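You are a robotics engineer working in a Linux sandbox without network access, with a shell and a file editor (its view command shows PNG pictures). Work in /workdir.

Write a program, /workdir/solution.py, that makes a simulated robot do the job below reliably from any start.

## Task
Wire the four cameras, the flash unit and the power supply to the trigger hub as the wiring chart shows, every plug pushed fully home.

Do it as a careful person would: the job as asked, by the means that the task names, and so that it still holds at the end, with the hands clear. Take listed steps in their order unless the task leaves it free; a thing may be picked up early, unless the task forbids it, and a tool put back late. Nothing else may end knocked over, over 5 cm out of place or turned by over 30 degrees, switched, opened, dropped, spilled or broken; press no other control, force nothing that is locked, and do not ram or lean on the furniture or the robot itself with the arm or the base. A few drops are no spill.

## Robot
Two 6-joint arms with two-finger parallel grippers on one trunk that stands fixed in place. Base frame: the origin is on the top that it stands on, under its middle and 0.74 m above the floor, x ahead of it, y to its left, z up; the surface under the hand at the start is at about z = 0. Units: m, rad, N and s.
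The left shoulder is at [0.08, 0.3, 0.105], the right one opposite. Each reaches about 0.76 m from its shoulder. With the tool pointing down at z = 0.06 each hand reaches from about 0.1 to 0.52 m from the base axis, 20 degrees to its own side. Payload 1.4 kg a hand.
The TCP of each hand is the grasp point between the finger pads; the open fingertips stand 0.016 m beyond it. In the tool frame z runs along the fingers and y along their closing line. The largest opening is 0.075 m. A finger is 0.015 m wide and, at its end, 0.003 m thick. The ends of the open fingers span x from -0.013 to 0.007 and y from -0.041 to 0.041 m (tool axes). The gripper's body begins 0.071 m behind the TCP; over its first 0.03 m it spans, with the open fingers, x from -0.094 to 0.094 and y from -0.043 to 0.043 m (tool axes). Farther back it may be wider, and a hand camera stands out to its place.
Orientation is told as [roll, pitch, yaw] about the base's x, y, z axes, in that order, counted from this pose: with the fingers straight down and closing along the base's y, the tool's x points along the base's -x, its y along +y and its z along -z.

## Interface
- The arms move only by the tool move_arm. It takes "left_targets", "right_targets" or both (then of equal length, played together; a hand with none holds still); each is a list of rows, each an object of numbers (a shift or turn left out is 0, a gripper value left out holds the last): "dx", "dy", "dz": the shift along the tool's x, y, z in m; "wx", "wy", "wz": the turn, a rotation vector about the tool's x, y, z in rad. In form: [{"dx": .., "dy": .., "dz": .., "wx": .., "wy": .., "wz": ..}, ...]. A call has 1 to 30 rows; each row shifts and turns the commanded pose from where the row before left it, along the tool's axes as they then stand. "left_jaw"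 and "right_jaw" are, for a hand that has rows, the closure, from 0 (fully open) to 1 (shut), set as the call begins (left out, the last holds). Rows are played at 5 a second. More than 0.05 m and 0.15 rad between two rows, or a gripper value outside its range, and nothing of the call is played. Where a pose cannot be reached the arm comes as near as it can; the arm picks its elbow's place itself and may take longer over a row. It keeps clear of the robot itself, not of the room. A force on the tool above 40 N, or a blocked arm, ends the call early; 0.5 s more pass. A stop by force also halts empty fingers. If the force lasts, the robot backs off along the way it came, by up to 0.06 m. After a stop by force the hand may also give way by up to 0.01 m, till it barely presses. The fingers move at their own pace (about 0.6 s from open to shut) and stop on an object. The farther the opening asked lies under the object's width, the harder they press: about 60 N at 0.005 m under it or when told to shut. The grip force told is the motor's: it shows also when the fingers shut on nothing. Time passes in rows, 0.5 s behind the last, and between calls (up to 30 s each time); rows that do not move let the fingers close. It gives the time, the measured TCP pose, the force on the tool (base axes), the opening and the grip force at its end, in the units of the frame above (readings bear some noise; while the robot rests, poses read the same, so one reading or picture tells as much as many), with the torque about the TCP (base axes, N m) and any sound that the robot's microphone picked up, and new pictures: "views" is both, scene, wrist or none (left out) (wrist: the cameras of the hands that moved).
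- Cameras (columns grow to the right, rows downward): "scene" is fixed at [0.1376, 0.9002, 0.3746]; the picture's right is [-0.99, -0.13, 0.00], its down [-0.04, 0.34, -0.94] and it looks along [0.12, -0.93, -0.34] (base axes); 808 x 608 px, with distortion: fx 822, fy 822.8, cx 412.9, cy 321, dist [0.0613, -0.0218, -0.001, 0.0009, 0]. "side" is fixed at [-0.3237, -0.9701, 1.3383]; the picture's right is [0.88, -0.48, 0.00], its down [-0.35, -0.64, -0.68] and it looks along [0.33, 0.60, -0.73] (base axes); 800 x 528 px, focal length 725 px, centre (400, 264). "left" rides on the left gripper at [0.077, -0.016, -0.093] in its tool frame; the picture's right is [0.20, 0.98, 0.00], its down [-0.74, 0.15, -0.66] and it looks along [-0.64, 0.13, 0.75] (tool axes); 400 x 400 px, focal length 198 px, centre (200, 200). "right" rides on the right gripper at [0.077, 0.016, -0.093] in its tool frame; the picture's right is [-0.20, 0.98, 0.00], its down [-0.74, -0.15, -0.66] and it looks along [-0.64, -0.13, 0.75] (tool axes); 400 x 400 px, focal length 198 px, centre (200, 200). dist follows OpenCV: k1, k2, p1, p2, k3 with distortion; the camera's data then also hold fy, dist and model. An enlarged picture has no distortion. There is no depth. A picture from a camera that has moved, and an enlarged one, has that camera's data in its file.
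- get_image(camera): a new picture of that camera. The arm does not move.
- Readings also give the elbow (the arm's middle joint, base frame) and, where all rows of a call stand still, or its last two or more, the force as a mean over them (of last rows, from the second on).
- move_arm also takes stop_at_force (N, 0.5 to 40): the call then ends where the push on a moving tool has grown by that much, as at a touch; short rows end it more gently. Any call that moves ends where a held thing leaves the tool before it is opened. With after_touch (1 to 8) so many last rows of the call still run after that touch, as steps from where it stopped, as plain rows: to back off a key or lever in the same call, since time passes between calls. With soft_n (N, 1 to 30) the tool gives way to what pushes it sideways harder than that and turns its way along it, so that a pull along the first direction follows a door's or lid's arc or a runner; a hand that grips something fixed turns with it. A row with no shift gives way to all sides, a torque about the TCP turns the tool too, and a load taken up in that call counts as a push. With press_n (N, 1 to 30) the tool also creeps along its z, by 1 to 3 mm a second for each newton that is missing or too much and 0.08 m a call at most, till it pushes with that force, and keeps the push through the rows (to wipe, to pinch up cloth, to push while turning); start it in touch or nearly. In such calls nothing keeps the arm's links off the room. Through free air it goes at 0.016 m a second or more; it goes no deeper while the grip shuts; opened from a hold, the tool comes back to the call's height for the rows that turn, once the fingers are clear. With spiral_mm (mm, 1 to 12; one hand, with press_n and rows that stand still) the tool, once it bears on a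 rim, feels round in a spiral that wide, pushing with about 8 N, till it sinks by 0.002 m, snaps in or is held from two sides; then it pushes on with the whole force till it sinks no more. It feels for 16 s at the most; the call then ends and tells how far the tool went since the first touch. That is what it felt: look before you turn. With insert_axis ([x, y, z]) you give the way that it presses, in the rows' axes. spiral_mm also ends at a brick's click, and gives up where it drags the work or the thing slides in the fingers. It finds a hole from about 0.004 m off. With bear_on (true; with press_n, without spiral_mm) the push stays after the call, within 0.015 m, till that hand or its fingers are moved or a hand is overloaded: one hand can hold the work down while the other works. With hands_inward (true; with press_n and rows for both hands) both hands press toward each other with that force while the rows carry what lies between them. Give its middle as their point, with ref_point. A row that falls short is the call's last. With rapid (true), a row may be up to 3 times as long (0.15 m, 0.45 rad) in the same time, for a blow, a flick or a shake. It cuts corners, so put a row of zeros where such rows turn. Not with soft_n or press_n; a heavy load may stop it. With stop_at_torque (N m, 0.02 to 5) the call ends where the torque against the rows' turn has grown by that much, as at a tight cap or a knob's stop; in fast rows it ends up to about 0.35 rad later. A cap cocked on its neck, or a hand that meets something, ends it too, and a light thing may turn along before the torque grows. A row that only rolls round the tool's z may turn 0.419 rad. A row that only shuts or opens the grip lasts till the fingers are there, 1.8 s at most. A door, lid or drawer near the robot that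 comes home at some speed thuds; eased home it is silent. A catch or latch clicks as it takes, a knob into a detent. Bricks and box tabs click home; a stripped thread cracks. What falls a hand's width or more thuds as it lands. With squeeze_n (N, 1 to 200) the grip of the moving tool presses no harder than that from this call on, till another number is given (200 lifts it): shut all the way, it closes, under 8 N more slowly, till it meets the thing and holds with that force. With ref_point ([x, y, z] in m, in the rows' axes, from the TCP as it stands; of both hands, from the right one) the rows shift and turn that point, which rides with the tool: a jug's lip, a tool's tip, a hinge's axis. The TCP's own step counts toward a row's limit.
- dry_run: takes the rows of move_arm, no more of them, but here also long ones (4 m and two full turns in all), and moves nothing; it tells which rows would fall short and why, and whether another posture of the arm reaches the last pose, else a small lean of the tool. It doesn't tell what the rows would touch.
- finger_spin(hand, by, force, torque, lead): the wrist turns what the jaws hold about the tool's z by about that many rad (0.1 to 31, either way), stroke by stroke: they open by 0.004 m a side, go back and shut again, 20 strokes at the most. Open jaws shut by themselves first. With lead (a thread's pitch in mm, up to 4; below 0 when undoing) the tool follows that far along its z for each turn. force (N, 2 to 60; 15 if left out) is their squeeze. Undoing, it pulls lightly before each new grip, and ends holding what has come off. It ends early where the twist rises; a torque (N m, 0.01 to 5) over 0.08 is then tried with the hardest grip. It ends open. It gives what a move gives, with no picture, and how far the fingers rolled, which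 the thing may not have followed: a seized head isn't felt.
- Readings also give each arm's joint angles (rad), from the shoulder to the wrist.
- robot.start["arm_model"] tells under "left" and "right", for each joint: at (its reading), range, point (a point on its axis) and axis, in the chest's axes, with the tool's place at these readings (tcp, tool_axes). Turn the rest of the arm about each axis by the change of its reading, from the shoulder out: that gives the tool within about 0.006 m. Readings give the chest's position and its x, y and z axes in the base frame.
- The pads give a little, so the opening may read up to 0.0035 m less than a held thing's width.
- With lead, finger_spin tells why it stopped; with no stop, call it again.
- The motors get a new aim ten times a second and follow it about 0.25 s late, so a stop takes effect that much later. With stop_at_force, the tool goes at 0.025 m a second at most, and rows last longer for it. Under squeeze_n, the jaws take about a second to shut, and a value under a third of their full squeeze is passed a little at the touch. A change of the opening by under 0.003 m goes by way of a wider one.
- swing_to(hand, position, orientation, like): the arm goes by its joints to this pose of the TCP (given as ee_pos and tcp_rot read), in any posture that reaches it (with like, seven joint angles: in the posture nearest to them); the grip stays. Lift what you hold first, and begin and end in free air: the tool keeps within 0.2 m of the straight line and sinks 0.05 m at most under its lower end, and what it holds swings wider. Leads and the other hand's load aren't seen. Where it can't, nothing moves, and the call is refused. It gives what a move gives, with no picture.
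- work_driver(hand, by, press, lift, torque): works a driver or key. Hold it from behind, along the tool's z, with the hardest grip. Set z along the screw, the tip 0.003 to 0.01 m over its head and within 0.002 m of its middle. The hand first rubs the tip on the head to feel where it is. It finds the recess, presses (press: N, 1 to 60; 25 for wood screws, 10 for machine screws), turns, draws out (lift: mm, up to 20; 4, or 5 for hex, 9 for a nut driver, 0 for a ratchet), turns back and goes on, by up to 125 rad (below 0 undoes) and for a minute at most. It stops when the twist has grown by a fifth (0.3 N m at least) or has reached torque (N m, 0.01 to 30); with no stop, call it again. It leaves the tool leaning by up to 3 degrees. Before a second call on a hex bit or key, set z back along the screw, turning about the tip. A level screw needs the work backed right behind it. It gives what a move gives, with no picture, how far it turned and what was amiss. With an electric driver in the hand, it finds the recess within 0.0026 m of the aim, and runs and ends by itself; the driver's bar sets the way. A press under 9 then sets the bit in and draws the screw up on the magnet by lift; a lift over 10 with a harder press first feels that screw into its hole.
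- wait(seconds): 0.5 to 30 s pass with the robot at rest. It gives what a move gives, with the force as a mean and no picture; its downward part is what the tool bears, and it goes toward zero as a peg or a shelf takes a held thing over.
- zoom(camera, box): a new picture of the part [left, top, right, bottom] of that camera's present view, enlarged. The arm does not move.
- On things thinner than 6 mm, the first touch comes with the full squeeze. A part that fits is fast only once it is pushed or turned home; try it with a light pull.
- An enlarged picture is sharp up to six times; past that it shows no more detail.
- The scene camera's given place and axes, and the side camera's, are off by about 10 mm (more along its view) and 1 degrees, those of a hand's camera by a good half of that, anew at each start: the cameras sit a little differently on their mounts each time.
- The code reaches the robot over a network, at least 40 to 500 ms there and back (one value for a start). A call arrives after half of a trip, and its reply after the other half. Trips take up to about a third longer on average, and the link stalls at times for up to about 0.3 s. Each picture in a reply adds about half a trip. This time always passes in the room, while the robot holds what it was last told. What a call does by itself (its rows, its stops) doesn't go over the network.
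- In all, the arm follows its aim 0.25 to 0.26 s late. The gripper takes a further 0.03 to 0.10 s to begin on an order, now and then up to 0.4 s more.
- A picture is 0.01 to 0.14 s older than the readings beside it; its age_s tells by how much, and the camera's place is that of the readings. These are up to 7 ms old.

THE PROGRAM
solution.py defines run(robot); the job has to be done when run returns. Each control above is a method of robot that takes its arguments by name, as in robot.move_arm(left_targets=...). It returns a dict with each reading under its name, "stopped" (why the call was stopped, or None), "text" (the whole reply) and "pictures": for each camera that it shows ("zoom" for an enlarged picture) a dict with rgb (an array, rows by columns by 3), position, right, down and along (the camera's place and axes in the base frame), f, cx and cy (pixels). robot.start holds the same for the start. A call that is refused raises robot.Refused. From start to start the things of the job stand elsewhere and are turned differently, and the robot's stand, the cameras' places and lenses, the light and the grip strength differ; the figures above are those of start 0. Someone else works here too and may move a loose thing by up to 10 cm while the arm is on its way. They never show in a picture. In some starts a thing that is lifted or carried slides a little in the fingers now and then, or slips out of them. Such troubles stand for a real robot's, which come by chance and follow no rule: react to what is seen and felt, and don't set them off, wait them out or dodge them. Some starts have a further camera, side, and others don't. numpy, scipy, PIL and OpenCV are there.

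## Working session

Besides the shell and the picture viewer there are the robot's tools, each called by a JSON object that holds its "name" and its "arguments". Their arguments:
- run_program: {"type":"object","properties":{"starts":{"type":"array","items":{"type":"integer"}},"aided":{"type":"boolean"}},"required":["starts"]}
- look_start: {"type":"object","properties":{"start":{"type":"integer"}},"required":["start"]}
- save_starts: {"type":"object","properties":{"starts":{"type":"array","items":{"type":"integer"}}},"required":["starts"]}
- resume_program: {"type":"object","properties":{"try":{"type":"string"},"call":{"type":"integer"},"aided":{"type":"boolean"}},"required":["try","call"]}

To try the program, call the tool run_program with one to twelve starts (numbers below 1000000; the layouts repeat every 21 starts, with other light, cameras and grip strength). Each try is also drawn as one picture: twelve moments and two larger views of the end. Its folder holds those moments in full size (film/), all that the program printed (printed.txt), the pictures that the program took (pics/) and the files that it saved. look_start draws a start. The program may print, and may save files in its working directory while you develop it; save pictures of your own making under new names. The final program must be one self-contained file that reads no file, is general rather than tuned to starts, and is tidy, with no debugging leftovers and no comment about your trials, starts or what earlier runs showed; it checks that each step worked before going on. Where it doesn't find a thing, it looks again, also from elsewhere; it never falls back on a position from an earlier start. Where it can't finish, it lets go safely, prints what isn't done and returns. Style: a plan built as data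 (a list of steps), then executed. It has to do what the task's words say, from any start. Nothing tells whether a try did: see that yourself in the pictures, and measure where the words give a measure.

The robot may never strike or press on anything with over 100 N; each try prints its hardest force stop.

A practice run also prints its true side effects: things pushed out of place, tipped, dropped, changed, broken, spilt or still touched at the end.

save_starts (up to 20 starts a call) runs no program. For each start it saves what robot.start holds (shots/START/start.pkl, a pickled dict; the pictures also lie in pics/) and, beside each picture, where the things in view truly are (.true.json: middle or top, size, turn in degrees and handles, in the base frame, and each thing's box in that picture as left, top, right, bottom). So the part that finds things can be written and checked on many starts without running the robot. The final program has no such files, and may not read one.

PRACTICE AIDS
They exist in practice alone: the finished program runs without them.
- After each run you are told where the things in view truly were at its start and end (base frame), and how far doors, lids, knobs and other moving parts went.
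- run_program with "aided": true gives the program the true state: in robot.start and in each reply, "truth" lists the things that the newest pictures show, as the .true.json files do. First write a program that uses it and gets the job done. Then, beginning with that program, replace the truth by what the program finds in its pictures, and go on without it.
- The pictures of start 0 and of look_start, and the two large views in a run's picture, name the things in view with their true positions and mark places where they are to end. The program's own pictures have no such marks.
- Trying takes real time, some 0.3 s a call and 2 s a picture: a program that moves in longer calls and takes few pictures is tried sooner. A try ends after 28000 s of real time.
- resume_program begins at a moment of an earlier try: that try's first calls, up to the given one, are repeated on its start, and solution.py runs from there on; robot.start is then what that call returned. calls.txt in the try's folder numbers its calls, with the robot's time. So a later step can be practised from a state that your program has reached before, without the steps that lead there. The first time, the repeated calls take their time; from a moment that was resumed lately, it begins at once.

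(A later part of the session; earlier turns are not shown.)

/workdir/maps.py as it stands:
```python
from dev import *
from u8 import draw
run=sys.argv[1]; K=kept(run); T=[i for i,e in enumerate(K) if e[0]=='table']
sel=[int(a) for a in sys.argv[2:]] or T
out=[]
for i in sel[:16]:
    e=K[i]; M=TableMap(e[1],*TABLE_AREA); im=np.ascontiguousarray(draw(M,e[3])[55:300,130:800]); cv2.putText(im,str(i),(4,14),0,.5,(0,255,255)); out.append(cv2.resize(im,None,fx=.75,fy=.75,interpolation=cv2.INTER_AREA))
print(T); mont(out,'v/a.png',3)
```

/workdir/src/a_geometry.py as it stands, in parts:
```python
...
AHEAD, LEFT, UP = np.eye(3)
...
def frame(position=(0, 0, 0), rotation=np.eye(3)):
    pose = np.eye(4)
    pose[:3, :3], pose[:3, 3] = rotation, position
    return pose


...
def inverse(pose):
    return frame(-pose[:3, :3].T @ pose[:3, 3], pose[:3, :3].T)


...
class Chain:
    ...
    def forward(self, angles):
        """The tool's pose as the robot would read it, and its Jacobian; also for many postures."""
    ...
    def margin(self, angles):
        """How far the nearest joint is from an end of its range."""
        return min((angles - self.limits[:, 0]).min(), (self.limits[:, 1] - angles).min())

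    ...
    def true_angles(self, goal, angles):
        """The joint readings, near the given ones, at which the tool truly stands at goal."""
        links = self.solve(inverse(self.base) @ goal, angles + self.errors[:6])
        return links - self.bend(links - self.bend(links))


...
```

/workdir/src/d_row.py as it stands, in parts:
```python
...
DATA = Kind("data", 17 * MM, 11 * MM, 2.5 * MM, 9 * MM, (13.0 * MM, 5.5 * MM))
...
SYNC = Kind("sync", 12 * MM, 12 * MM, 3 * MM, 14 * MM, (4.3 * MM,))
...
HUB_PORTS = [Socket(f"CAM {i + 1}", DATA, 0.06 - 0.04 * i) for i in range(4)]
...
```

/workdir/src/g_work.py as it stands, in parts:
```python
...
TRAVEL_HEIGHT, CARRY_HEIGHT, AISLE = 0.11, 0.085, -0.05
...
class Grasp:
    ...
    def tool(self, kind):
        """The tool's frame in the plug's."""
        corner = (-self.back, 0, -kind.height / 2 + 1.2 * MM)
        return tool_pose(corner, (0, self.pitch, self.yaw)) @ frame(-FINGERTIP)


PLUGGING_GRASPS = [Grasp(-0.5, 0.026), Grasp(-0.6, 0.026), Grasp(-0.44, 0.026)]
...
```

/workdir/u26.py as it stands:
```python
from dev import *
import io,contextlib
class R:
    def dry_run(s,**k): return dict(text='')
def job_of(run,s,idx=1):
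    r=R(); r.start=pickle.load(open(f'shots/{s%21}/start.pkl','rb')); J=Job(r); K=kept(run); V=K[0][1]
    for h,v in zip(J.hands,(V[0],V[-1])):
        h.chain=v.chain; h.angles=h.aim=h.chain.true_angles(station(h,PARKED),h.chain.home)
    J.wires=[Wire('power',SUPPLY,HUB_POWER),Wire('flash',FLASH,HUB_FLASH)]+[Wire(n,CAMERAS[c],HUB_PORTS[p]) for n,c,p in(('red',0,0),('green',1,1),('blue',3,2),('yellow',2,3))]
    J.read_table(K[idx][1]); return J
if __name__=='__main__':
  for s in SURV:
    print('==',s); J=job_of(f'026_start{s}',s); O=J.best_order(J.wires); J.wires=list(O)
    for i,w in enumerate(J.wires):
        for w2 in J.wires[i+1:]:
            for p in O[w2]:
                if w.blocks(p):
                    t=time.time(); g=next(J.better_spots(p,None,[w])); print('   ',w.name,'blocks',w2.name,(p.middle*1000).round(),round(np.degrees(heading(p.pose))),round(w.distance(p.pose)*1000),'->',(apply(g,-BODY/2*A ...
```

```bash
cd /workdir && cat > u27.py <<'E'
from u26 import *
for run,s,side in(('029_start16',16,1),('029_start11',11,1),('029_start2',2,0)):
    J=job_of(run,s); w=J.workers[side]; h=w.hand; w.kind=DATA
    for g in PLUGGING_GRASPS[:2]:
        w.held=inverse(g.tool(DATA)); so=HUB_PORTS[2]
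        for nm,P in(('carry',frame(so.place-(DATA.tip+0.03)*AHEAD)),('top',frame(so.place*(1,1,0)+(AISLE,0,CARRY_HEIGHT))),('in',frame(so.place))):
            T=P@inverse(w.held); q=h.chain.true_angles(T,h.angles)
            print(run,g.pitch,nm,q,round(h.chain.margin(q),2),h.chain.forward(q)[0][:3,3])
E
python u27.py; grep -n -B12 -A8 "lag 22.2" runs/029_start16/dbg.txt | cut -c1-140; grep -rh "fell short\|fall short\|out of reach" runs/0*/printed.txt runs/0*/dbg.txt | sort | uniq -c | sort -rn | cut -c1-330 | head
```

```text
  pairing [13.4, 71.7, 71.8]
leads [[('d', -41, 227, -15, 0.94), ('d', -56, 161, -15, 0.99)], [('d', -34, -176, -25, 0.98), ('d', -63, -238, -25, 0.99)], [('d', -48, 94, -15, 0.97), ('d', -64, 27, -15, 0.97)], [('d', -94, -11, -5, 0.9), ('d', -100, -79, -5, 0.94)], [('p', 17, 387, -35, 1.0), ('p', -19, 331, -35, 0.99)], [('s', -49, -309, -10, 0.92), ('s', -58, -376, -10, 0.96)]]
029_start16 -0.5 carry [2.12 0.29 1.73 1.38 1.99 2.18] -0.12 [-0.07 -0.02  0.07]
029_start16 -0.5 top [2.14 0.3  1.58 1.54 1.98 2.2 ] -0.15 [-0.08 -0.02  0.1 ]
029_start16 -0.5 in [2.01 0.21 1.83 1.31 2.02 2.06] 0.0 [-0.03 -0.02  0.07]
029_start16 -0.6 carry [2.16 0.36 1.67 1.47 2.06 2.25] -0.19 [-0.07 -0.02  0.07]
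029_start16 -0.6 top [2.19 0.36 1.52 1.62 2.05 2.28] -0.22 [-0.08 -0.02  0.1 ]
029_start16 -0.6 in [2.06 0.27 1.78 1.39 2.09 2.14] -0.08 [-0.03 -0.02  0.07]
  pairing [14.3, 67.3, 72.8]
leads [[('d', -38, -175, -10, 0.95), ('d', -48, -243, -10, 0.97)], [('d', -44, -20, -20, 0.96), ('d', -68, -83, -20, 0.96)], [('d', -114, 91, 5, 0.95), ('d', -105, 25, 10, 0.86)], [('d', -79, 229, -5, 0.95), ('d', -85, 160, -5, 0.95)], [('p', -138, 340, 30, 0.97), ('p', -129, 259, -10, 0.98)], [('s', -79, -298, 10, 0.81), ('s', -69, -364, 10, 0.97)]]
029_start11 -0.5 carry [2.12 0.29 1.73 1.38 1.99 2.18] -0.12 [-0.07 -0.02  0.07]
029_start11 -0.5 top [2.14 0.3  1.58 1.54 1.98 2.21] -0.15 [-0.08 -0.02  0.1 ]
029_start11 -0.5 in [2.01 0.21 1.83 1.31 2.02 2.06] 0.0 [-0.03 -0.02  0.07]
029_start11 -0.6 carry [2.16 0.36 1.67 1.47 2.06 2.25] -0.19 [-0.07 -0.02  0.07]
029_start11 -0.6 top [2.19 0.36 1.52 1.62 2.05 2.28] -0.22 [-0.08 -0.02  0.1 ]
029_start11 -0.6 in [2.06 0.27 1.79 1.39 2.09 2.14] -0.08 [-0.03 -0.02  0.07]
  pairing [40.6, 66.9, 72.2]
leads [[('d', -134, -168, 20, 0.84), ('d', -111, -231, 20, 0.98)], [('d', -104, 237, 10, 0.94), ('d', -93, 170, 10, 0.95)], [('d', -85, 90, 25, 0.91), ('d', -55, 29, 25, 0.84)], [('d', -101, -39, 15, 0.74), ('d', -85, -104, 15, 0.87)], [('p', -53, 354, -25, 0.98), ('p', -78, 291, -25, 0.96)], [('s', -71, -345, 40, 0.96), ('s', -26, -399, 35, 0.98)]]
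029_start2 -0.5 carry [2.05 0.43 1.53 1.41 2.01 2.11] -0.05 [-0.07 -0.02  0.07]
029_start2 -0.5 top [2.08 0.44 1.38 1.57 2.   2.13] -0.08 [-0.08 -0.02  0.1 ]
029_start2 -0.5 in [1.95 0.36 1.64 1.34 2.03 2.  ] 0.06 [-0.03 -0.02  0.07]
029_start2 -0.6 carry [2.09 0.49 1.47 1.5  2.08 2.18] -0.12 [-0.07 -0.02  0.07]
029_start2 -0.6 top [2.12 0.51 1.31 1.65 2.07 2.21] -0.15 [-0.08 -0.02  0.1 ]
029_start2 -0.6 in [2.   0.41 1.59 1.41 2.11 2.08] -0.02 [-0.03 -0.02  0.07]
204-PLACE data [ -47.5 -205.     5.5] -15 -> CAM 3 right -0.6 
205-   hover [ 1.5 -0.2  0.5] [-0.8 -0.6 -0.7] z 6.0 [0.57, 0.33, 0.57, 0.33]
206-      lag 7.0 False [-0.2 -0.1  1.2]
207-      lag 5.1 False [-1.9 -1.2  1.2]
208-   down [2.9 4.2 3. ] z 5.6 0.64 [-1.9 -1.2  1.2]
209-      lag 5.2 False [0.3 0.1 2.3]
210-   down [2.8 3.6 3.4] z 5.6 0.64 [0.3 0.1 2.3]
211-      lag 4.5 False [0.5 0.6 1.7]
212-   down [2.9 3.2 2.6] z 5.6 0.63 [0.5 0.6 1.7]
213-   closed 15.8 [-0.1  0.   1.5]
214-   held [-0.5 -0.2  1.1] [-0.1 -0.7  0.1] [0.68, 0.65, 0.67, 0.66, 0.52]
215-   held [-0.6 -0.   0.3] [-0.  -0.9 -0.1] [0.9, 0.85, 0.92, 0.79, 0.82]
216:      lag 22.2 True [-0.5 -1.9 -0.6]
217-TROUBLE the lead is caught
218-      [92 table t=2130]
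219-leads [[('d', -78, -225, 10, 0.89)], [('s', -50, -308, -10, 1.08), ('s', -59, -375, -10, 1.12)]]
220-PLACE data [ -77.5 -225.     5.5] 10 -> CAM 3 right -0.5 
221-      lag 12.5 False [-1.9 -1.1 -0.5]
222-   hover [ 1.8 -0.7  1.1] [-1.2 -0.3  2.7] z 6.6 [0.42, 0.3, 0.05, 0.03, 0.43, 0.29]
223-   down [ 0.2 -2.3 -0.2] z 7.3 0.53 [ 1.4  1.  -0.1]
224-   closed 15.7 [ 0.6  0.  -0.1]
      2 {'stopped': None, 'text': 'right hand would fall short: row 4 (row 4: joint 4 at its end (1 is at the shoulder); short by 0.01 m and 0.052 rad; no clear posture reaches the last pose from here; it does with the tool turned by [0.262, 0.0, 0.0] rad about the base axes)', 'right hand would fall short': 'row 4 (row 4: joint
      2 {'stopped': None, 'text': 'left hand would fall short: row 4 (row 4: joint 4 at its end (1 is at the shoulder); short by 0.011 m and 0.07 rad; no clear posture reaches the last pose from here; it does with the tool turned by [-0.262, 0.052, 0.0] rad about the base axes)', 'left hand would fall short': 'row 4 (row 4: join
      2 left hand out of reach, approached as far as the arm can: row 6 (row 6: the arm would meet the robot's body; short by 0.016 m and 0.035 rad)
      2     if 'out of reach' in o['text']: raise RuntimeError(o['text'])
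      1 {'stopped': None, 'text': 'left hand would fall short: row 2, 3, 4, 5 (row 2: joint 4 at its end (1 is at the shoulder); short by 0.016 m and 0.14 rad; no clear posture reaches the last pose from here; it does with the tool turned by [-0.209, -0.14, -0.052] rad about the base axes)', 'left hand would fall short': 'row 2,
      1 {'stopped': None, 'text': 'left hand would fall short: row 2, 3, 4, 5 (row 2: joint 4 at its end (1 is at the shoulder); short by 0.015 m and 0.122 rad; no clear posture reaches the last pose from here; it does with the tool turned by [-0.209, -0.14, -0.052] rad about the base axes)', 'left hand would fall short': 'row 2
      1 {'stopped': None, 'text': "left hand would fall short: row 4, 5 (row 4: the arm would meet the robot's body; short by 0.018 m and 0.035 rad; no clear posture reaches the last pose from here; it does with the tool turned by [0.332, 0.367, 0.157] rad about the base axes)", 'left hand would fall short': "row 4, 5 (row 4: th
      1 {'stopped': None, 'text': "left hand would fall short: row 4, 5 (row 4: the arm would meet the robot's body; short by 0.017 m and 0.035 rad; no clear posture reaches the last pose from here; it does with the tool turned by [0.332, 0.367, 0.157] rad about the base axes)", 'left hand would fall short': "row 4, 5 (row 4: th
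      1 plug in the other end of the lead of the blue camera: the right arm stopped: out of reach
      1 TROUBLE the right arm stopped: out of reach
```

```bash
cd /workdir && rm -f v/a.png; python maps.py 029_start1; cp v/a.png v/b.png; python maps.py 029_start3; cp v/a.png v/c.png; python maps.py 029_start7
```

```text
[1, 4, 12, 21, 24, 27, 35, 43, 46, 49, 50, 51, 52, 53, 54, 62, 64, 69, 74, 77, 85, 89, 92, 100, 101, 102, 103, 104, 105, 106, 107, 108, 109, 110, 111, 112, 113, 114]
[1, 4, 12, 20, 25, 33, 41, 44, 52, 60, 63, 68, 73, 80, 83, 91, 96, 97, 98, 99, 100, 101, 102, 103, 104, 105, 106, 107, 108, 109]
[1, 9, 18, 23, 26, 29, 32, 39, 47, 55, 58, 61, 69, 73, 75, 77, 79, 85, 88, 89, 92]
```

View /workdir/v/b.png

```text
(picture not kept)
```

View /workdir/v/c.png

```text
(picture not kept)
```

View /workdir/v/a.png

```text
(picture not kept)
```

```bash
cd /workdir && cat src/e_table.py src/f_plug.py && sed -n 1,26p src/c_calib.py && grep -n "ROW_ENDS" src/d_row.py src/e_table.py
```

```text
# ---------------------------------------------------------------- the leads on the table

ROW_ENDS = (-0.331, 0.336)  # the y between which the devices stand
CABLE_LENGTH = 0.34


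@dataclass
class Plug:
    """A loose plug. Its frame lies in the middle of its body's front, with x along the tip."""
    kind: Kind
    pose: np.ndarray
    score: float

    @property
    def middle(self):
        return apply(self.pose, -BODY / 2 * AHEAD)

    @property
    def tail(self):
        return apply(self.pose, -(BODY + RELIEF) * AHEAD)


def ramp_up(values, low, high):
    return np.clip((values - low) / (high - low), 0, 1)


def lead_colours(colours, seen):
    """For each kind, how much each pixel has its lead's colour rather than the table's."""
    red, green, blue = np.moveaxis(np.log(colours + 8), -1, 0)
    warmth, redness = red - blue, red - green
    wood = seen & (warmth > 0.3) & (warmth < 1.4) & (redness > 0.05) & (redness < 0.5)
    if wood.sum() < 200:
        return {kind: np.zeros_like(red) for kind in KINDS}
    warmth, light = warmth / np.median(warmth[wood]), red - np.median(red[wood])
    return {DATA: ramp_up(warmth, 0.88, 0.5) * ramp_up(light, -0.15, -0.35),
            SYNC: ramp_up(warmth, 0.65, 0.35) * ramp_up(light, -0.35, -0.2),
            POWER: ramp_up(redness - np.median(redness[wood]), 0.12, 0.28)}


def behind_devices(points, eye):
    """Whether the devices hide these points of the table from an eye in front of them."""
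    part = eye[0] / np.minimum(eye[0] - points[..., 0], -1e-6)
    crossing = eye[1] + part * (points[..., 1] - eye[1])
    low, high = np.minimum(crossing, points[..., 1]), np.maximum(crossing, points[..., 1])
    return (points[..., 0] > -0.001) & (high > ROW_ENDS[0]) & (low < ROW_ENDS[1])


def plug_zones(kind, angle, pitch):
    """Averaging weights for a plug that points this way: its body, its cable and what is round it."""
    steps = np.arange(-int(0.034 / pitch), int(0.034 / pitch) + 1) * pitch
    y, x = np.meshgrid(steps, steps)
    along = (x * np.cos(angle) + y * np.sin(angle)) / MM
    aside = np.abs(y * np.cos(angle) - x * np.sin(angle)) / MM
    half, tip = kind.width / 2 / MM, kind.tip / MM
    core, flanks, cable, sides, neck, ahead = (zone / zone.sum() for zone in (
        (np.abs(along) < 13) & (aside < 3),
        (np.abs(along) < 13) & (aside > 3) & (aside < half - 0.5),
        (along > -32) & (along < -16) & (aside < 1.8),
        (np.abs(along) < 13) & (aside > half + 2.5) & (aside < half + 6),
        (along > -28) & (along < -18) & (aside > 5.5) & (aside < 9),
        (along > 16 + tip) & (along < 24 + tip) & (aside < 4)))
    return np.array([0.2 * core + 0.8 * flanks, cable, 0.45 * sides + 0.35 * neck + 0.2 * ahead], np.float32)


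class TableMap:
    """Where the leads' colours lie on the table, put together from views.

    colour comes from the best view of each place. lying is that part of it on which the
    other views agree, so that it leaves out what hangs in the air.
    """

    def __init__(self, views, low, high, pitch=1.25 * MM, height=0.005):
        self.low, self.pitch = np.array(low), pitch
        xs, ys = (np.arange(a, b, pitch) for a, b in zip(low, high))
        self.points = grid(height * UP, np.outer(xs, AHEAD), np.outer(ys, LEFT))
        weights, shares = [], []
        for view in views:
            colours, seen = view.unwarp(self.points)
            seen &= ~behind_devices(self.points, view.eye)
            sight = view.eye - self.points
            weights.append(seen * view.focal / 1000 * sight[..., 2] ** 2 / np.sum(sight ** 2, -1) ** 1.5)
            shares.append(lead_colours(colours, seen))
        weights = np.array(weights)
        total, good = np.sum(weights ** 6, axis=0) + 1e-9, weights > 0.3 * weights.max(axis=0)
        self.seen, self.colour, self.lying = total > 1e-5, {}, {}
        for kind in KINDS:
            layers = np.array([share[kind] for share in shares])
            self.colour[kind] = (self.seen * np.sum(weights ** 6 * layers, axis=0) / total).astype(np.float32)
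            agreed = np.where(good, ndimage.maximum_filter(layers, (1, 3, 3)), 1).min(axis=0)
            self.lying[kind] = np.minimum(self.colour[kind], agreed).astype(np.float32)

    def at(self, image, points):
        cells = (points[..., :2] - self.low) / self.pitch
        return ndimage.map_coordinates(image, np.moveaxis(cells, -1, 0), order=1)

    def plugs(self, kind, least=0.4, hints=()):
        """Everything that looks like a plug of this kind, the best first.

        hints are plugs, each with a factor for how much more likely one is to lie just so.
        """
        angles = np.linspace(-np.pi, np.pi, 72, endpoint=False)
        zones = np.array([plug_zones(kind, angle, self.pitch) for angle in angles])
        size = zones.shape[-1]
        filled = ndimage.uniform_filter(self.colour[kind], round(0.006 / self.pitch)) > 0.75

        def means(image, zone):
            windows = sliding_window_view(np.pad(image, size // 2), (size, size))[filled]
            return windows.reshape(-1, size ** 2) @ zones[:, zone].reshape(-1, size ** 2).T

        body = means(0.6 * self.colour[kind] + 0.4 * self.lying[kind], 0)
        around = means(0.3 * self.colour[kind] + 0.7 * self.lying[kind], 2)
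        scores = body * (0.7 + 0.3 * means(self.colour[kind], 1) - around)
        points, found = self.points[filled], []
        for plug, factor in hints:
            scores[np.ix_(np.linalg.norm(points - plug.middle, axis=1) < 0.015,
                          np.abs(wrap(angles - heading(plug.pose))) < 0.5)] *= factor
        best = scores.max(axis=1)
        while best.max(initial=0) > least:
            i = best.argmax()
            middle = frame([*points[i, :2], kind.height / 2], turn(angles[scores[i].argmax()] * UP))
            found.append(Plug(kind, middle @ frame(BODY / 2 * AHEAD), float(best[i])))
            local = np.abs(apply(inverse(middle), points))
            best[(local[:, 0] < 0.026) & (local[:, 1] < 0.011)] = 0
        return found

    def follow(self, plug, others):
        """Follow a plug's cable. Gives the cost of reaching each of the other plugs along it."""
        step, bends = 0.005, np.array([0, -0.1, 0.1, -0.22, 0.22, -0.38, 0.38])
        cable = ndimage.maximum_filter(cv2.GaussianBlur(self.colour[plug.kind], (0, 0), 0.6), 2)
        cable = np.where(self.seen, np.minimum(cable / 0.7, 1), 0.6)
        places = plug.tail[:2] + np.outer([-0.002, 0, 0.002], plug.pose[:2, 1])
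        angles, costs = np.full(3, heading(plug.pose) + np.pi), np.zeros(3)
        arrivals = np.full(len(others), np.inf)
        for length in np.arange(step, CABLE_LENGTH + 0.05, step):
            angles = (angles[:, None] + bends).ravel()
            places = np.repeat(places, len(bends), 0) + step * np.c_[np.cos(angles), np.sin(angles)]
            costs = (costs[:, None] + 4 * bends ** 2).ravel() + 1 - self.at(cable, places)
            order = np.argsort(costs)
            cells = np.round(np.c_[places / 0.002, angles / 0.2]).astype(int)[order] @ (1, 1000, 10 ** 6)
            keep = order[np.sort(np.unique(cells, return_index=True)[1])[:300]]
            places, angles, costs = places[keep], angles[keep], costs[keep]
            for k, other in enumerate(others):
                ending = (np.sum((places - other.tail[:2]) ** 2, axis=1) / 0.005 ** 2
                          + wrap(angles - heading(other.pose)) ** 2 / 0.4 ** 2)
                arrivals[k] = min(arrivals[k], (costs + ending).min() + ((length - CABLE_LENGTH) / 0.015) ** 2)
        return arrivals


# ---------------------------------------------------------------- a plug seen from close by

def plug_parts(kind):
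    """Points whose hulls are a plug's body, strain relief, tip and the start of its cable."""
    def rings(*rings):
        turns = np.linspace(0, 2 * np.pi, 16, endpoint=False)
        return np.array([(x, r * np.cos(a), r * np.sin(a)) for x, r in rings for a in turns])

    rounding, signs = kind.rounding, np.array(list(itertools.product((-1, 1), repeat=3)))
    ball = rounding * unit(np.array(list(itertools.product((-1.0, 0.0, 1.0), repeat=3))))
    corners = signs * (np.array([BODY, kind.width, kind.height]) / 2 - rounding) - BODY / 2 * AHEAD
    tail = -BODY - RELIEF
    if kind is DATA:
        tip = signs * (kind.tip / 2, 6 * MM, 2.25 * MM) + kind.tip / 2 * AHEAD
    else:
        radius = (kind.hole[0] - 0.8 * MM) / 2
        tip = rings((0, radius), (kind.tip - radius, radius), (kind.tip, radius / 2))
    return ((corners[:, None] + ball).reshape(-1, 3), rings((-BODY, 3.7 * MM), (tail, 2.6 * MM)), tip,
            rings((tail, 2.5 * MM), (tail - 0.02, 6 * MM)))


def plug_outline(view, kind, pose):
    """Points on the outline of a plug's body and relief, with the outward normals in the picture."""
    hulls = []
    for part in plug_parts(kind):
        pixels = view.project(apply(pose, part))
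        order = cv2.convexHull(pixels.astype(np.float32), returnPoints=False)[:, 0]
        edges = np.roll(pixels[order], -1, axis=0) - pixels[order]
        hulls.append((part[order], pixels[order], edges, unit(edges)[:, ::-1] * (1, -1)))
    points, normals = [], []
    for (corners, _, edges, outward), covers, count in ((hulls[0], (1, 3), 120), (hulls[1], (0, 3), 40)):
        ends = np.r_[0, np.cumsum(np.linalg.norm(edges, axis=1))]
        where = np.interp((np.arange(count) + 0.5) / count * ends[-1], ends, np.arange(len(ends)))
        edge = where.astype(int)
        on_edge = corners[edge] + (where - edge)[:, None] * (np.roll(corners, -1, axis=0) - corners)[edge]
        pixels = view.project(apply(pose, on_edge))
        shown = np.all([np.sum((pixels[:, None] - hulls[k][1]) * hulls[k][3], axis=2).max(axis=1) > 1
                        for k in covers], axis=0)
        points.append(on_edge[shown])
        normals.append(outward[edge][shown])
    return np.concatenate(points), np.concatenate(normals)


def fit_plug(views, kind, guess, spread, reach=2.0):
    """Move a plug's outline onto the edges in the views. Gives its pose and how well that fits.

    spread tells how far the guess may be off, along and about the plug's own axes;
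    edges draw the outline from about reach mm away.
    """
    images = [cv2.GaussianBlur(np.log(view.rgb.astype(np.float32) + 15), (0, 0), 1.0) for view in views]
    change, offsets = np.zeros(6), np.linspace(-2.5, 2.5, 41)
    for width in np.r_[np.geomspace(reach, 0.25, 14), 0.25, 0.25]:
        pose, rows, targets, weights, fits = guess @ nudge(change), [], [], [], []
        for view, image in zip(views, images):
            points, normals = plug_outline(view, kind, pose)
            pixels = view.project(apply(pose, points))
            scale = view.focal * MM / np.linalg.norm(pose[:3, 3] - view.eye)
            lines = (pixels[:, None] + normals[:, None] * (offsets * width * scale)[:, None]).astype(np.float32)
            free = cv2.remap(view.free, lines, None, cv2.INTER_LINEAR) > 0.99
            profile = cv2.remap(image, lines, None, cv2.INTER_LINEAR, borderMode=cv2.BORDER_REPLICATE)
            slope = np.linalg.norm(np.gradient(profile, offsets * width, axis=1), axis=2)
            edge = free * slope ** 2 / (slope ** 2 + 0.6 ** 2)
            pull = edge ** 2 * np.exp(-offsets ** 2 / 2)
            moves = [view.project(apply(guess @ nudge(change + 1e-5 * axis), points)) - pixels
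                     for axis in np.eye(6)]
            rows.append(np.sum(np.array(moves) * normals, axis=2).T / 1e-5 / scale)
            targets.append(pull @ offsets * width / (pull.sum(axis=1) + 1e-9))
            weights.append(free[:, 20] * pull.max(axis=1) / (pull.max(axis=1) + 0.1) / (0.5 + width) ** 2)
            fits.append(edge[free[:, 20], 16:25].max(axis=1))
        rows, targets, weights, fits = map(np.concatenate, (rows, targets, weights, fits))
        prior = 1 / np.square(spread)
        change = change + np.linalg.solve(rows.T * weights @ rows + np.diag(prior),
                                          rows.T @ (weights * targets) - prior * change)
    return guess @ nudge(change), float(fits.mean()) if len(fits) > 10 else 0.0


def find_plug(view, plug):
    """The pose of a loose plug in a close view of where it should be, or None."""
    kind, middle = plug.kind, plug.middle[:2]
    found = TableMap([view], middle - 0.055, middle + 0.055, 0.8 * MM, 0.007).plugs(kind, 0.3)
    guesses = [other.pose for other in found if np.linalg.norm(other.middle - plug.middle) < 0.025][:2]
    rolls = [(np.eye(4), 1.0)] + [(frame(0.003 * UP, turn(np.pi / 2 * AHEAD)), 0.8)] * (kind is DATA)
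    colour = sum(lead_colours(view.rgb.astype(np.float32), view.free > 0.5).values())
    inside = np.array(list(itertools.product(np.linspace(-0.9, -0.1, 9), *[np.linspace(-0.3, 0.3, 5)] * 2)))
    best, least = None, 0.25
    scores = []  #DBG
    for guess, (roll, trust) in itertools.product(guesses + [level(plug.pose)], rolls):
        pose, fit = fit_plug([view], kind, guess @ roll, (0.003, 0.003, 0.002, 0.2, 0.08, 0.1), 3.0)
        pixels = view.project(apply(pose, inside * (BODY, kind.width, kind.height)))
        score = trust * fit * np.mean(ndimage.map_coordinates(colour, pixels.T[::-1], order=1) > 0.3) ** 3
        scores.append(round(float(score), 2))  #DBG
        if score > least and np.linalg.norm(apply(pose, -BODY / 2 * AHEAD) - plug.middle) < 0.025:
            best, least = pose, score
    say('   hover', *([] if best is None else [show(inverse(plug.pose) @ best), 'z', round(best[2, 3] * 1000, 1)]), scores); keep('lost' if best is None else 'hover', view, kind, plug.pose if best is None else best)  #DBG
    return best


# ---------------------------------------------------------------- calibration

FINGERTIP = np.array([6.5, 2.5, 16.0]) * MM  # midway between the fingers' near corners, in tool axes
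# Sections of a finger: z, its near and far x, and its inner and outer y from the opening's edge.
FINGER = np.array([[16.0, 6.5, -5.4, 0.0, 2.8], [-10.8, 6.3, -30.0, 0.75, 7.6],
                   [-48.0, 6.0, -50.0, 3.0, 23.3], [-71.0, 20.0, -94.0, 3.0, 26.0]]) * MM
ERROR_SPREAD = np.array([0.025, 0.015, 0.015, 0.05, 0.04, 0.06] + [0.006] * 3 + [0.01] * 3 + [0.003] * 3)


def gripper_silhouette(views):
    """What stays dark in all these equally framed views, which is the gripper."""
    brightest = np.max([view.rgb.max(axis=2) for view in views], axis=0)
    level, _ = cv2.threshold(brightest, 0, 255, cv2.THRESH_OTSU)
    labels, _ = ndimage.label(brightest < level)
    return ndimage.binary_fill_holes(np.isin(labels, labels[-1][labels[-1] > 0]))


def mask_gripper(view, model):
    """Mark the gripper in a view, after a full view of the same camera in which it is marked."""
    scale = model.focal / view.focal
    warp = np.c_[scale * np.eye(2), model.centre - scale * view.centre]
    view.free = cv2.warpAffine(model.free, warp, view.free.shape, borderMode=cv2.BORDER_REPLICATE,
                               flags=cv2.INTER_LINEAR | cv2.WARP_INVERSE_MAP)
    return view


src/e_table.py:3:ROW_ENDS = (-0.331, 0.336)  # the y between which the devices stand
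src/e_table.py:45:    return (points[..., 0] > -0.001) & (high > ROW_ENDS[0]) & (low < ROW_ENDS[1])
```

```bash
cd /workdir && cat > u28.py <<'E'
import glob,re,ast,numpy as np,pickle
SO={"the supply's OUT":300,"the flash's SYNC":-300,"POWER":100,"FLASH":-100,"CAM 1":60,"CAM 2":20,"CAM 3":-20,"CAM 4":-60,"camera 1 from the left":228,"camera 2 from the left":165,"camera 3 from the left":-165,"camera 4 from the left":-228}
R=[]
for f in sorted(glob.glob('runs/0[23][0-9]_start*/dbg.txt')):
    leads=None; pend=None; home=False
    for l in open(f):
        if l.startswith('leads '):
            try: new=ast.literal_eval(l[6:].replace('np.float64','').replace('np.float32',''))
            except Exception: continue
            if pend and home:
                a,b,s,rest=pend; P=[p for L in new for p in L if p[0]==a[0]]
                for r in rest:
                    if r[0]==a[0] and P: P.remove(min(P,key=lambda p:np.hypot(p[1]-r[1],p[2]-r[2])))
                if len(P)==1: R.append((f[5:17],a,b,s,P[0]))
            leads=new; pend=None; home=False
        elif l.startswith('PLACE') and leads:
            m=re.match(r'PLACE (\w+) \[\s*(\S+)\s+(\S+).*-> (.*) (left|right) -?0',l)
            if not m or m[4] not in SO: continue
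            x,y=float(m[2]),float(m[3]); pend=None
            for L in leads:
                for i,p in enumerate(L):
                    if len(L)==2 and abs(p[1]-x)<1.5 and abs(p[2]-y)<1.5: pend=(p,L[1-i],SO[m[4]],[q for M in leads if M is not L for q in M])
        elif 'HOME' in l: home=True
        elif l.startswith(('TROUBLE','RELAY')): pend=None
out=[]
for f,a,b,s,c in R:
    sd=1 if a[2]>b[2] else -1
    out.append((sd*(s-a[2]),-14-a[1],sd*(a[2]-b[2]),b[1],-sd*b[3],c[1]-b[1],sd*(c[2]-b[2]),-sd*c[3],f))
pickle.dump(out,open('v/trans.pkl','wb'))
print(len(out),'outward fwd sep | bx bhead(out+) | dx dy(toward first) head')
for o in sorted(out): print('%4d %4d %4d | %4d %4d | %4d %4d %4d %s'%o)
E
python u28.py
```

```text
81 outward fwd sep | bx bhead(out+) | dx dy(toward first) head
-154   19   68 |  -74   30 |   10  -27  -10 028_start1/d
 -13   35   26 |  -70  -10 |   21  -11  -10 029_start11/
 -11   52   26 |  -69  -15 |   21   -8  -15 029_start16/
  -8   90   30 | -105  -15 |   54  -22   -5 029_start2/d
  -4   40  104 |  -45    0 |   -1    1    0 029_start7/d
  -2   57   16 | -108    0 |   48  -33    5 029_start0/d
   1  134   80 |  -83   -5 |    2    0   10 029_start2/d
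   6   87   65 | -111   -5 |   12  -20   20 027_start1/d
   8   61  201 |  -88   50 |    8    0   55 029_start11/
  12   86   10 | -160   20 |   50  -70   40 029_start13/
  15   42  233 | -143   70 |   -1    2   70 029_start3/d
  15   59   66 |  -64  -10 |    0    0    0 029_start12/
  16   99    5 | -143  150 |  -27 -348   85 029_start1/d
  18   39   66 |  -69   10 |    1   -1   10 029_start18/
  20  116  136 |  -58   35 |    2   -3   55 029_start7/d
  21   91   63 |  -85  -15 |    4    0   15 028_start2/d
  23  111   22 | -156   -5 |   33  -35   45 029_start5/d
  28  112  114 |  -90   15 |    5    1   25 029_start9/d
  34  135   27 | -205   20 |   21  -38   75 029_start0/d
  40   52   60 |  -98   30 |    2    0   25 029_start3/d
  42   71  125 | -144   25 |    5    0   65 029_start12/
  43   50   42 |  -56  -10 |    2    0    5 029_start13/
  51   41   87 |  -65   15 |    2    2   25 029_start16/
  51   62  118 | -153   35 |    9    1   60 029_start5/d
  55   77   54 |  -50  -35 |    2    4   10 029_start13/
  60   36   68 |  -55    5 |    0    2   20 028_start1/d
  61  144   49 | -123 -105 |   18   21 -140 029_start1/d
  65  107   54 |  -81  -35 |   10    5   25 029_start5/d
  66   84   63 | -175   80 |    0    1   80 028_start1/d
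  70   29   69 |  -30  -10 |    5    7   15 029_start5/d
  73   20   58 |  -64   25 |    0    0   30 029_start1/d
  74  100   69 | -106  -15 |    8    7   40 029_start11/
  75   51   54 | -108   40 |    2    0   40 029_start9/d
  75   72   61 |  -58  -25 |    4    3   25 027_start2/d
  75   72   63 |  -59  -25 |    5    8   25 029_start2/d
  75   99   64 | -100    0 |   11   -1   25 029_start1/d
  76   74   62 |  -58  -25 |    5    5   25 028_start2/d
  77   69   63 |  -54  -25 |    1    6   25 029_start13/
  78   79   70 | -104   15 |    3    2   35 029_start12/
  79  111   71 | -115   -5 |    6   -1   35 027_start1/d
  80   54   94 | -133   55 |    2    0   60 029_start18/
  81  122   67 | -118  -10 |   10   17   35 029_start7/d
  82   55   64 |  -48  -20 |    5    5   25 029_start11/
  82  105   67 | -113   -5 |    9    5   50 028_start1/d
  86   41   54 |  -95   35 |    1    1   40 029_start3/d
  86   86   68 |  -95   -5 |    6    4   40 029_start16/
  88   90  161 | -129   45 |  -14   -1   80 029_start0/d
  99   64   61 |  -48  -25 |    9    0   10 027_start0/d
 100   65   60 |  -46  -25 |    8    3    0 029_start0/d
 100  206   46 | -216   -5 |   25  -13   80 029_start13/
 101   44   66 |  -43  -15 |    5    6   30 029_start16/
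 101   64   58 |  -44  -25 |    6    0    5 028_start0/d
 103  116   66 | -121  -10 |   10    6   50 029_start12/
 108  120   63 | -114  -20 |   14    7   45 029_start2/d
 108  121   65 | -114  -20 |   13    9   45 028_start2/d
 109  117   57 | -165   30 |    6    1   60 027_start1/d
 110   79   66 | -104   10 |    5    4   50 028_start2/d
 110   80   67 | -104   10 |    4    5   50 027_start2/d
 115  169   59 | -150  -30 |   19    5   60 028_start0/d
 122   41   68 |  -41  -10 |    0    9   30 029_start9/d
 145   75   69 |  -65  -15 |    5   10   45 027_start0/d
 151   89  157 | -133   45 |  -15   -6   95 028_start0/d
 159  115   81 | -138   30 |    5   28   70 029_start11/
 173  121   60 | -146    5 |    7   14   70 029_start12/
 181   47   29 | -100  -30 |   12   65   85 029_start9/d
 186   64   64 |  -99   20 |    3   15   65 029_start5/d
 190  119   60 | -161   25 |    8   14   80 028_start1/d
 191   65   64 |  -53  -20 |   -5   28   55 029_start2/d
 193   87   62 | -114    0 |   36  -13   55 028_start1/d
 195   74   59 |  -54  -25 |   -4   25   55 028_start2/d
 205   39   24 |  -31    5 |  -14   18   40 029_start5/d
 205   50   61 |    2  -30 |  -28   46   45 029_start18/
 207   59    2 |  -28    0 |   -6    2   20 029_start3/d
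 209   35   67 |  -58   10 |  -10   40   60 029_start16/
 214   32   64 |  -63   15 |   -7   42   60 029_start13/
 216   64   63 | -106   20 |    1   35   75 029_start0/d
 216   71   67 |  -74   -5 |   -9   42   60 029_start0/d
 224   41   56 |  -19  -35 |  -20   55   50 029_start12/
 231    5   56 |   19  -35 |  -40   67   45 029_start16/
 244   56   55 |  -28  -35 |  -26   66   55 028_start2/d
 245   57   54 |  -26  -35 |  -25   66   55 029_start2/d
```

```bash
cd /workdir && grep -n -B7 -A1 "passed its limit" runs/029_start9/dbg.txt | cut -c1-140 | grep -v leads; ls runs/029_start9/film | head -20; python - <<'E'
import json,glob
for t in json.load(open(sorted(glob.glob('shots/0/pics/*scene*.true.json'))[0]))['things']:
    if 'plug' not in t['name'] and 'lead' not in t['name']: print({k:v for k,v in t.items() if k!='box'})
E
ls shots | tr '\n' ' '
```

```text
100-  HOME CAM 2 after 1
101-   seat [ 0.3 20.2 50.4] [-0.1  0.2  0.6] [-0.   0.4 -0.2] 0.0 0.91
102-  pairing [10.4, 58.0, 58.2]
103-      [42 table t=1292]
105-RELAY power [-18.8 256.2   6. ] -10 -> [-57.5 293.7   6. ] 0 left -0.5 0.026 0 ['the red camera']
106-   hover [0.4 3.5 0.4] [1.6 2.  1.9] z 6.4 [0.77, 0.76]
107:TROUBLE the left arm stopped: stopped in row 6 (left hand): the force on the tool passed its limit at 40 N (the readings are from after 
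108-  pairing [6.0, 58.0, 58.0]
00_0s.png
01_49s.png
02_95s.png
03_192s.png
04_309s.png
05_480s.png
06_779s.png
07_965s.png
08_1190s.png
09_1470s.png
10_1811s.png
11_2152s.png
0 1 10 11 12 13 14 15 16 17 18 19 2 3 4 5 6 7 8 9 
```

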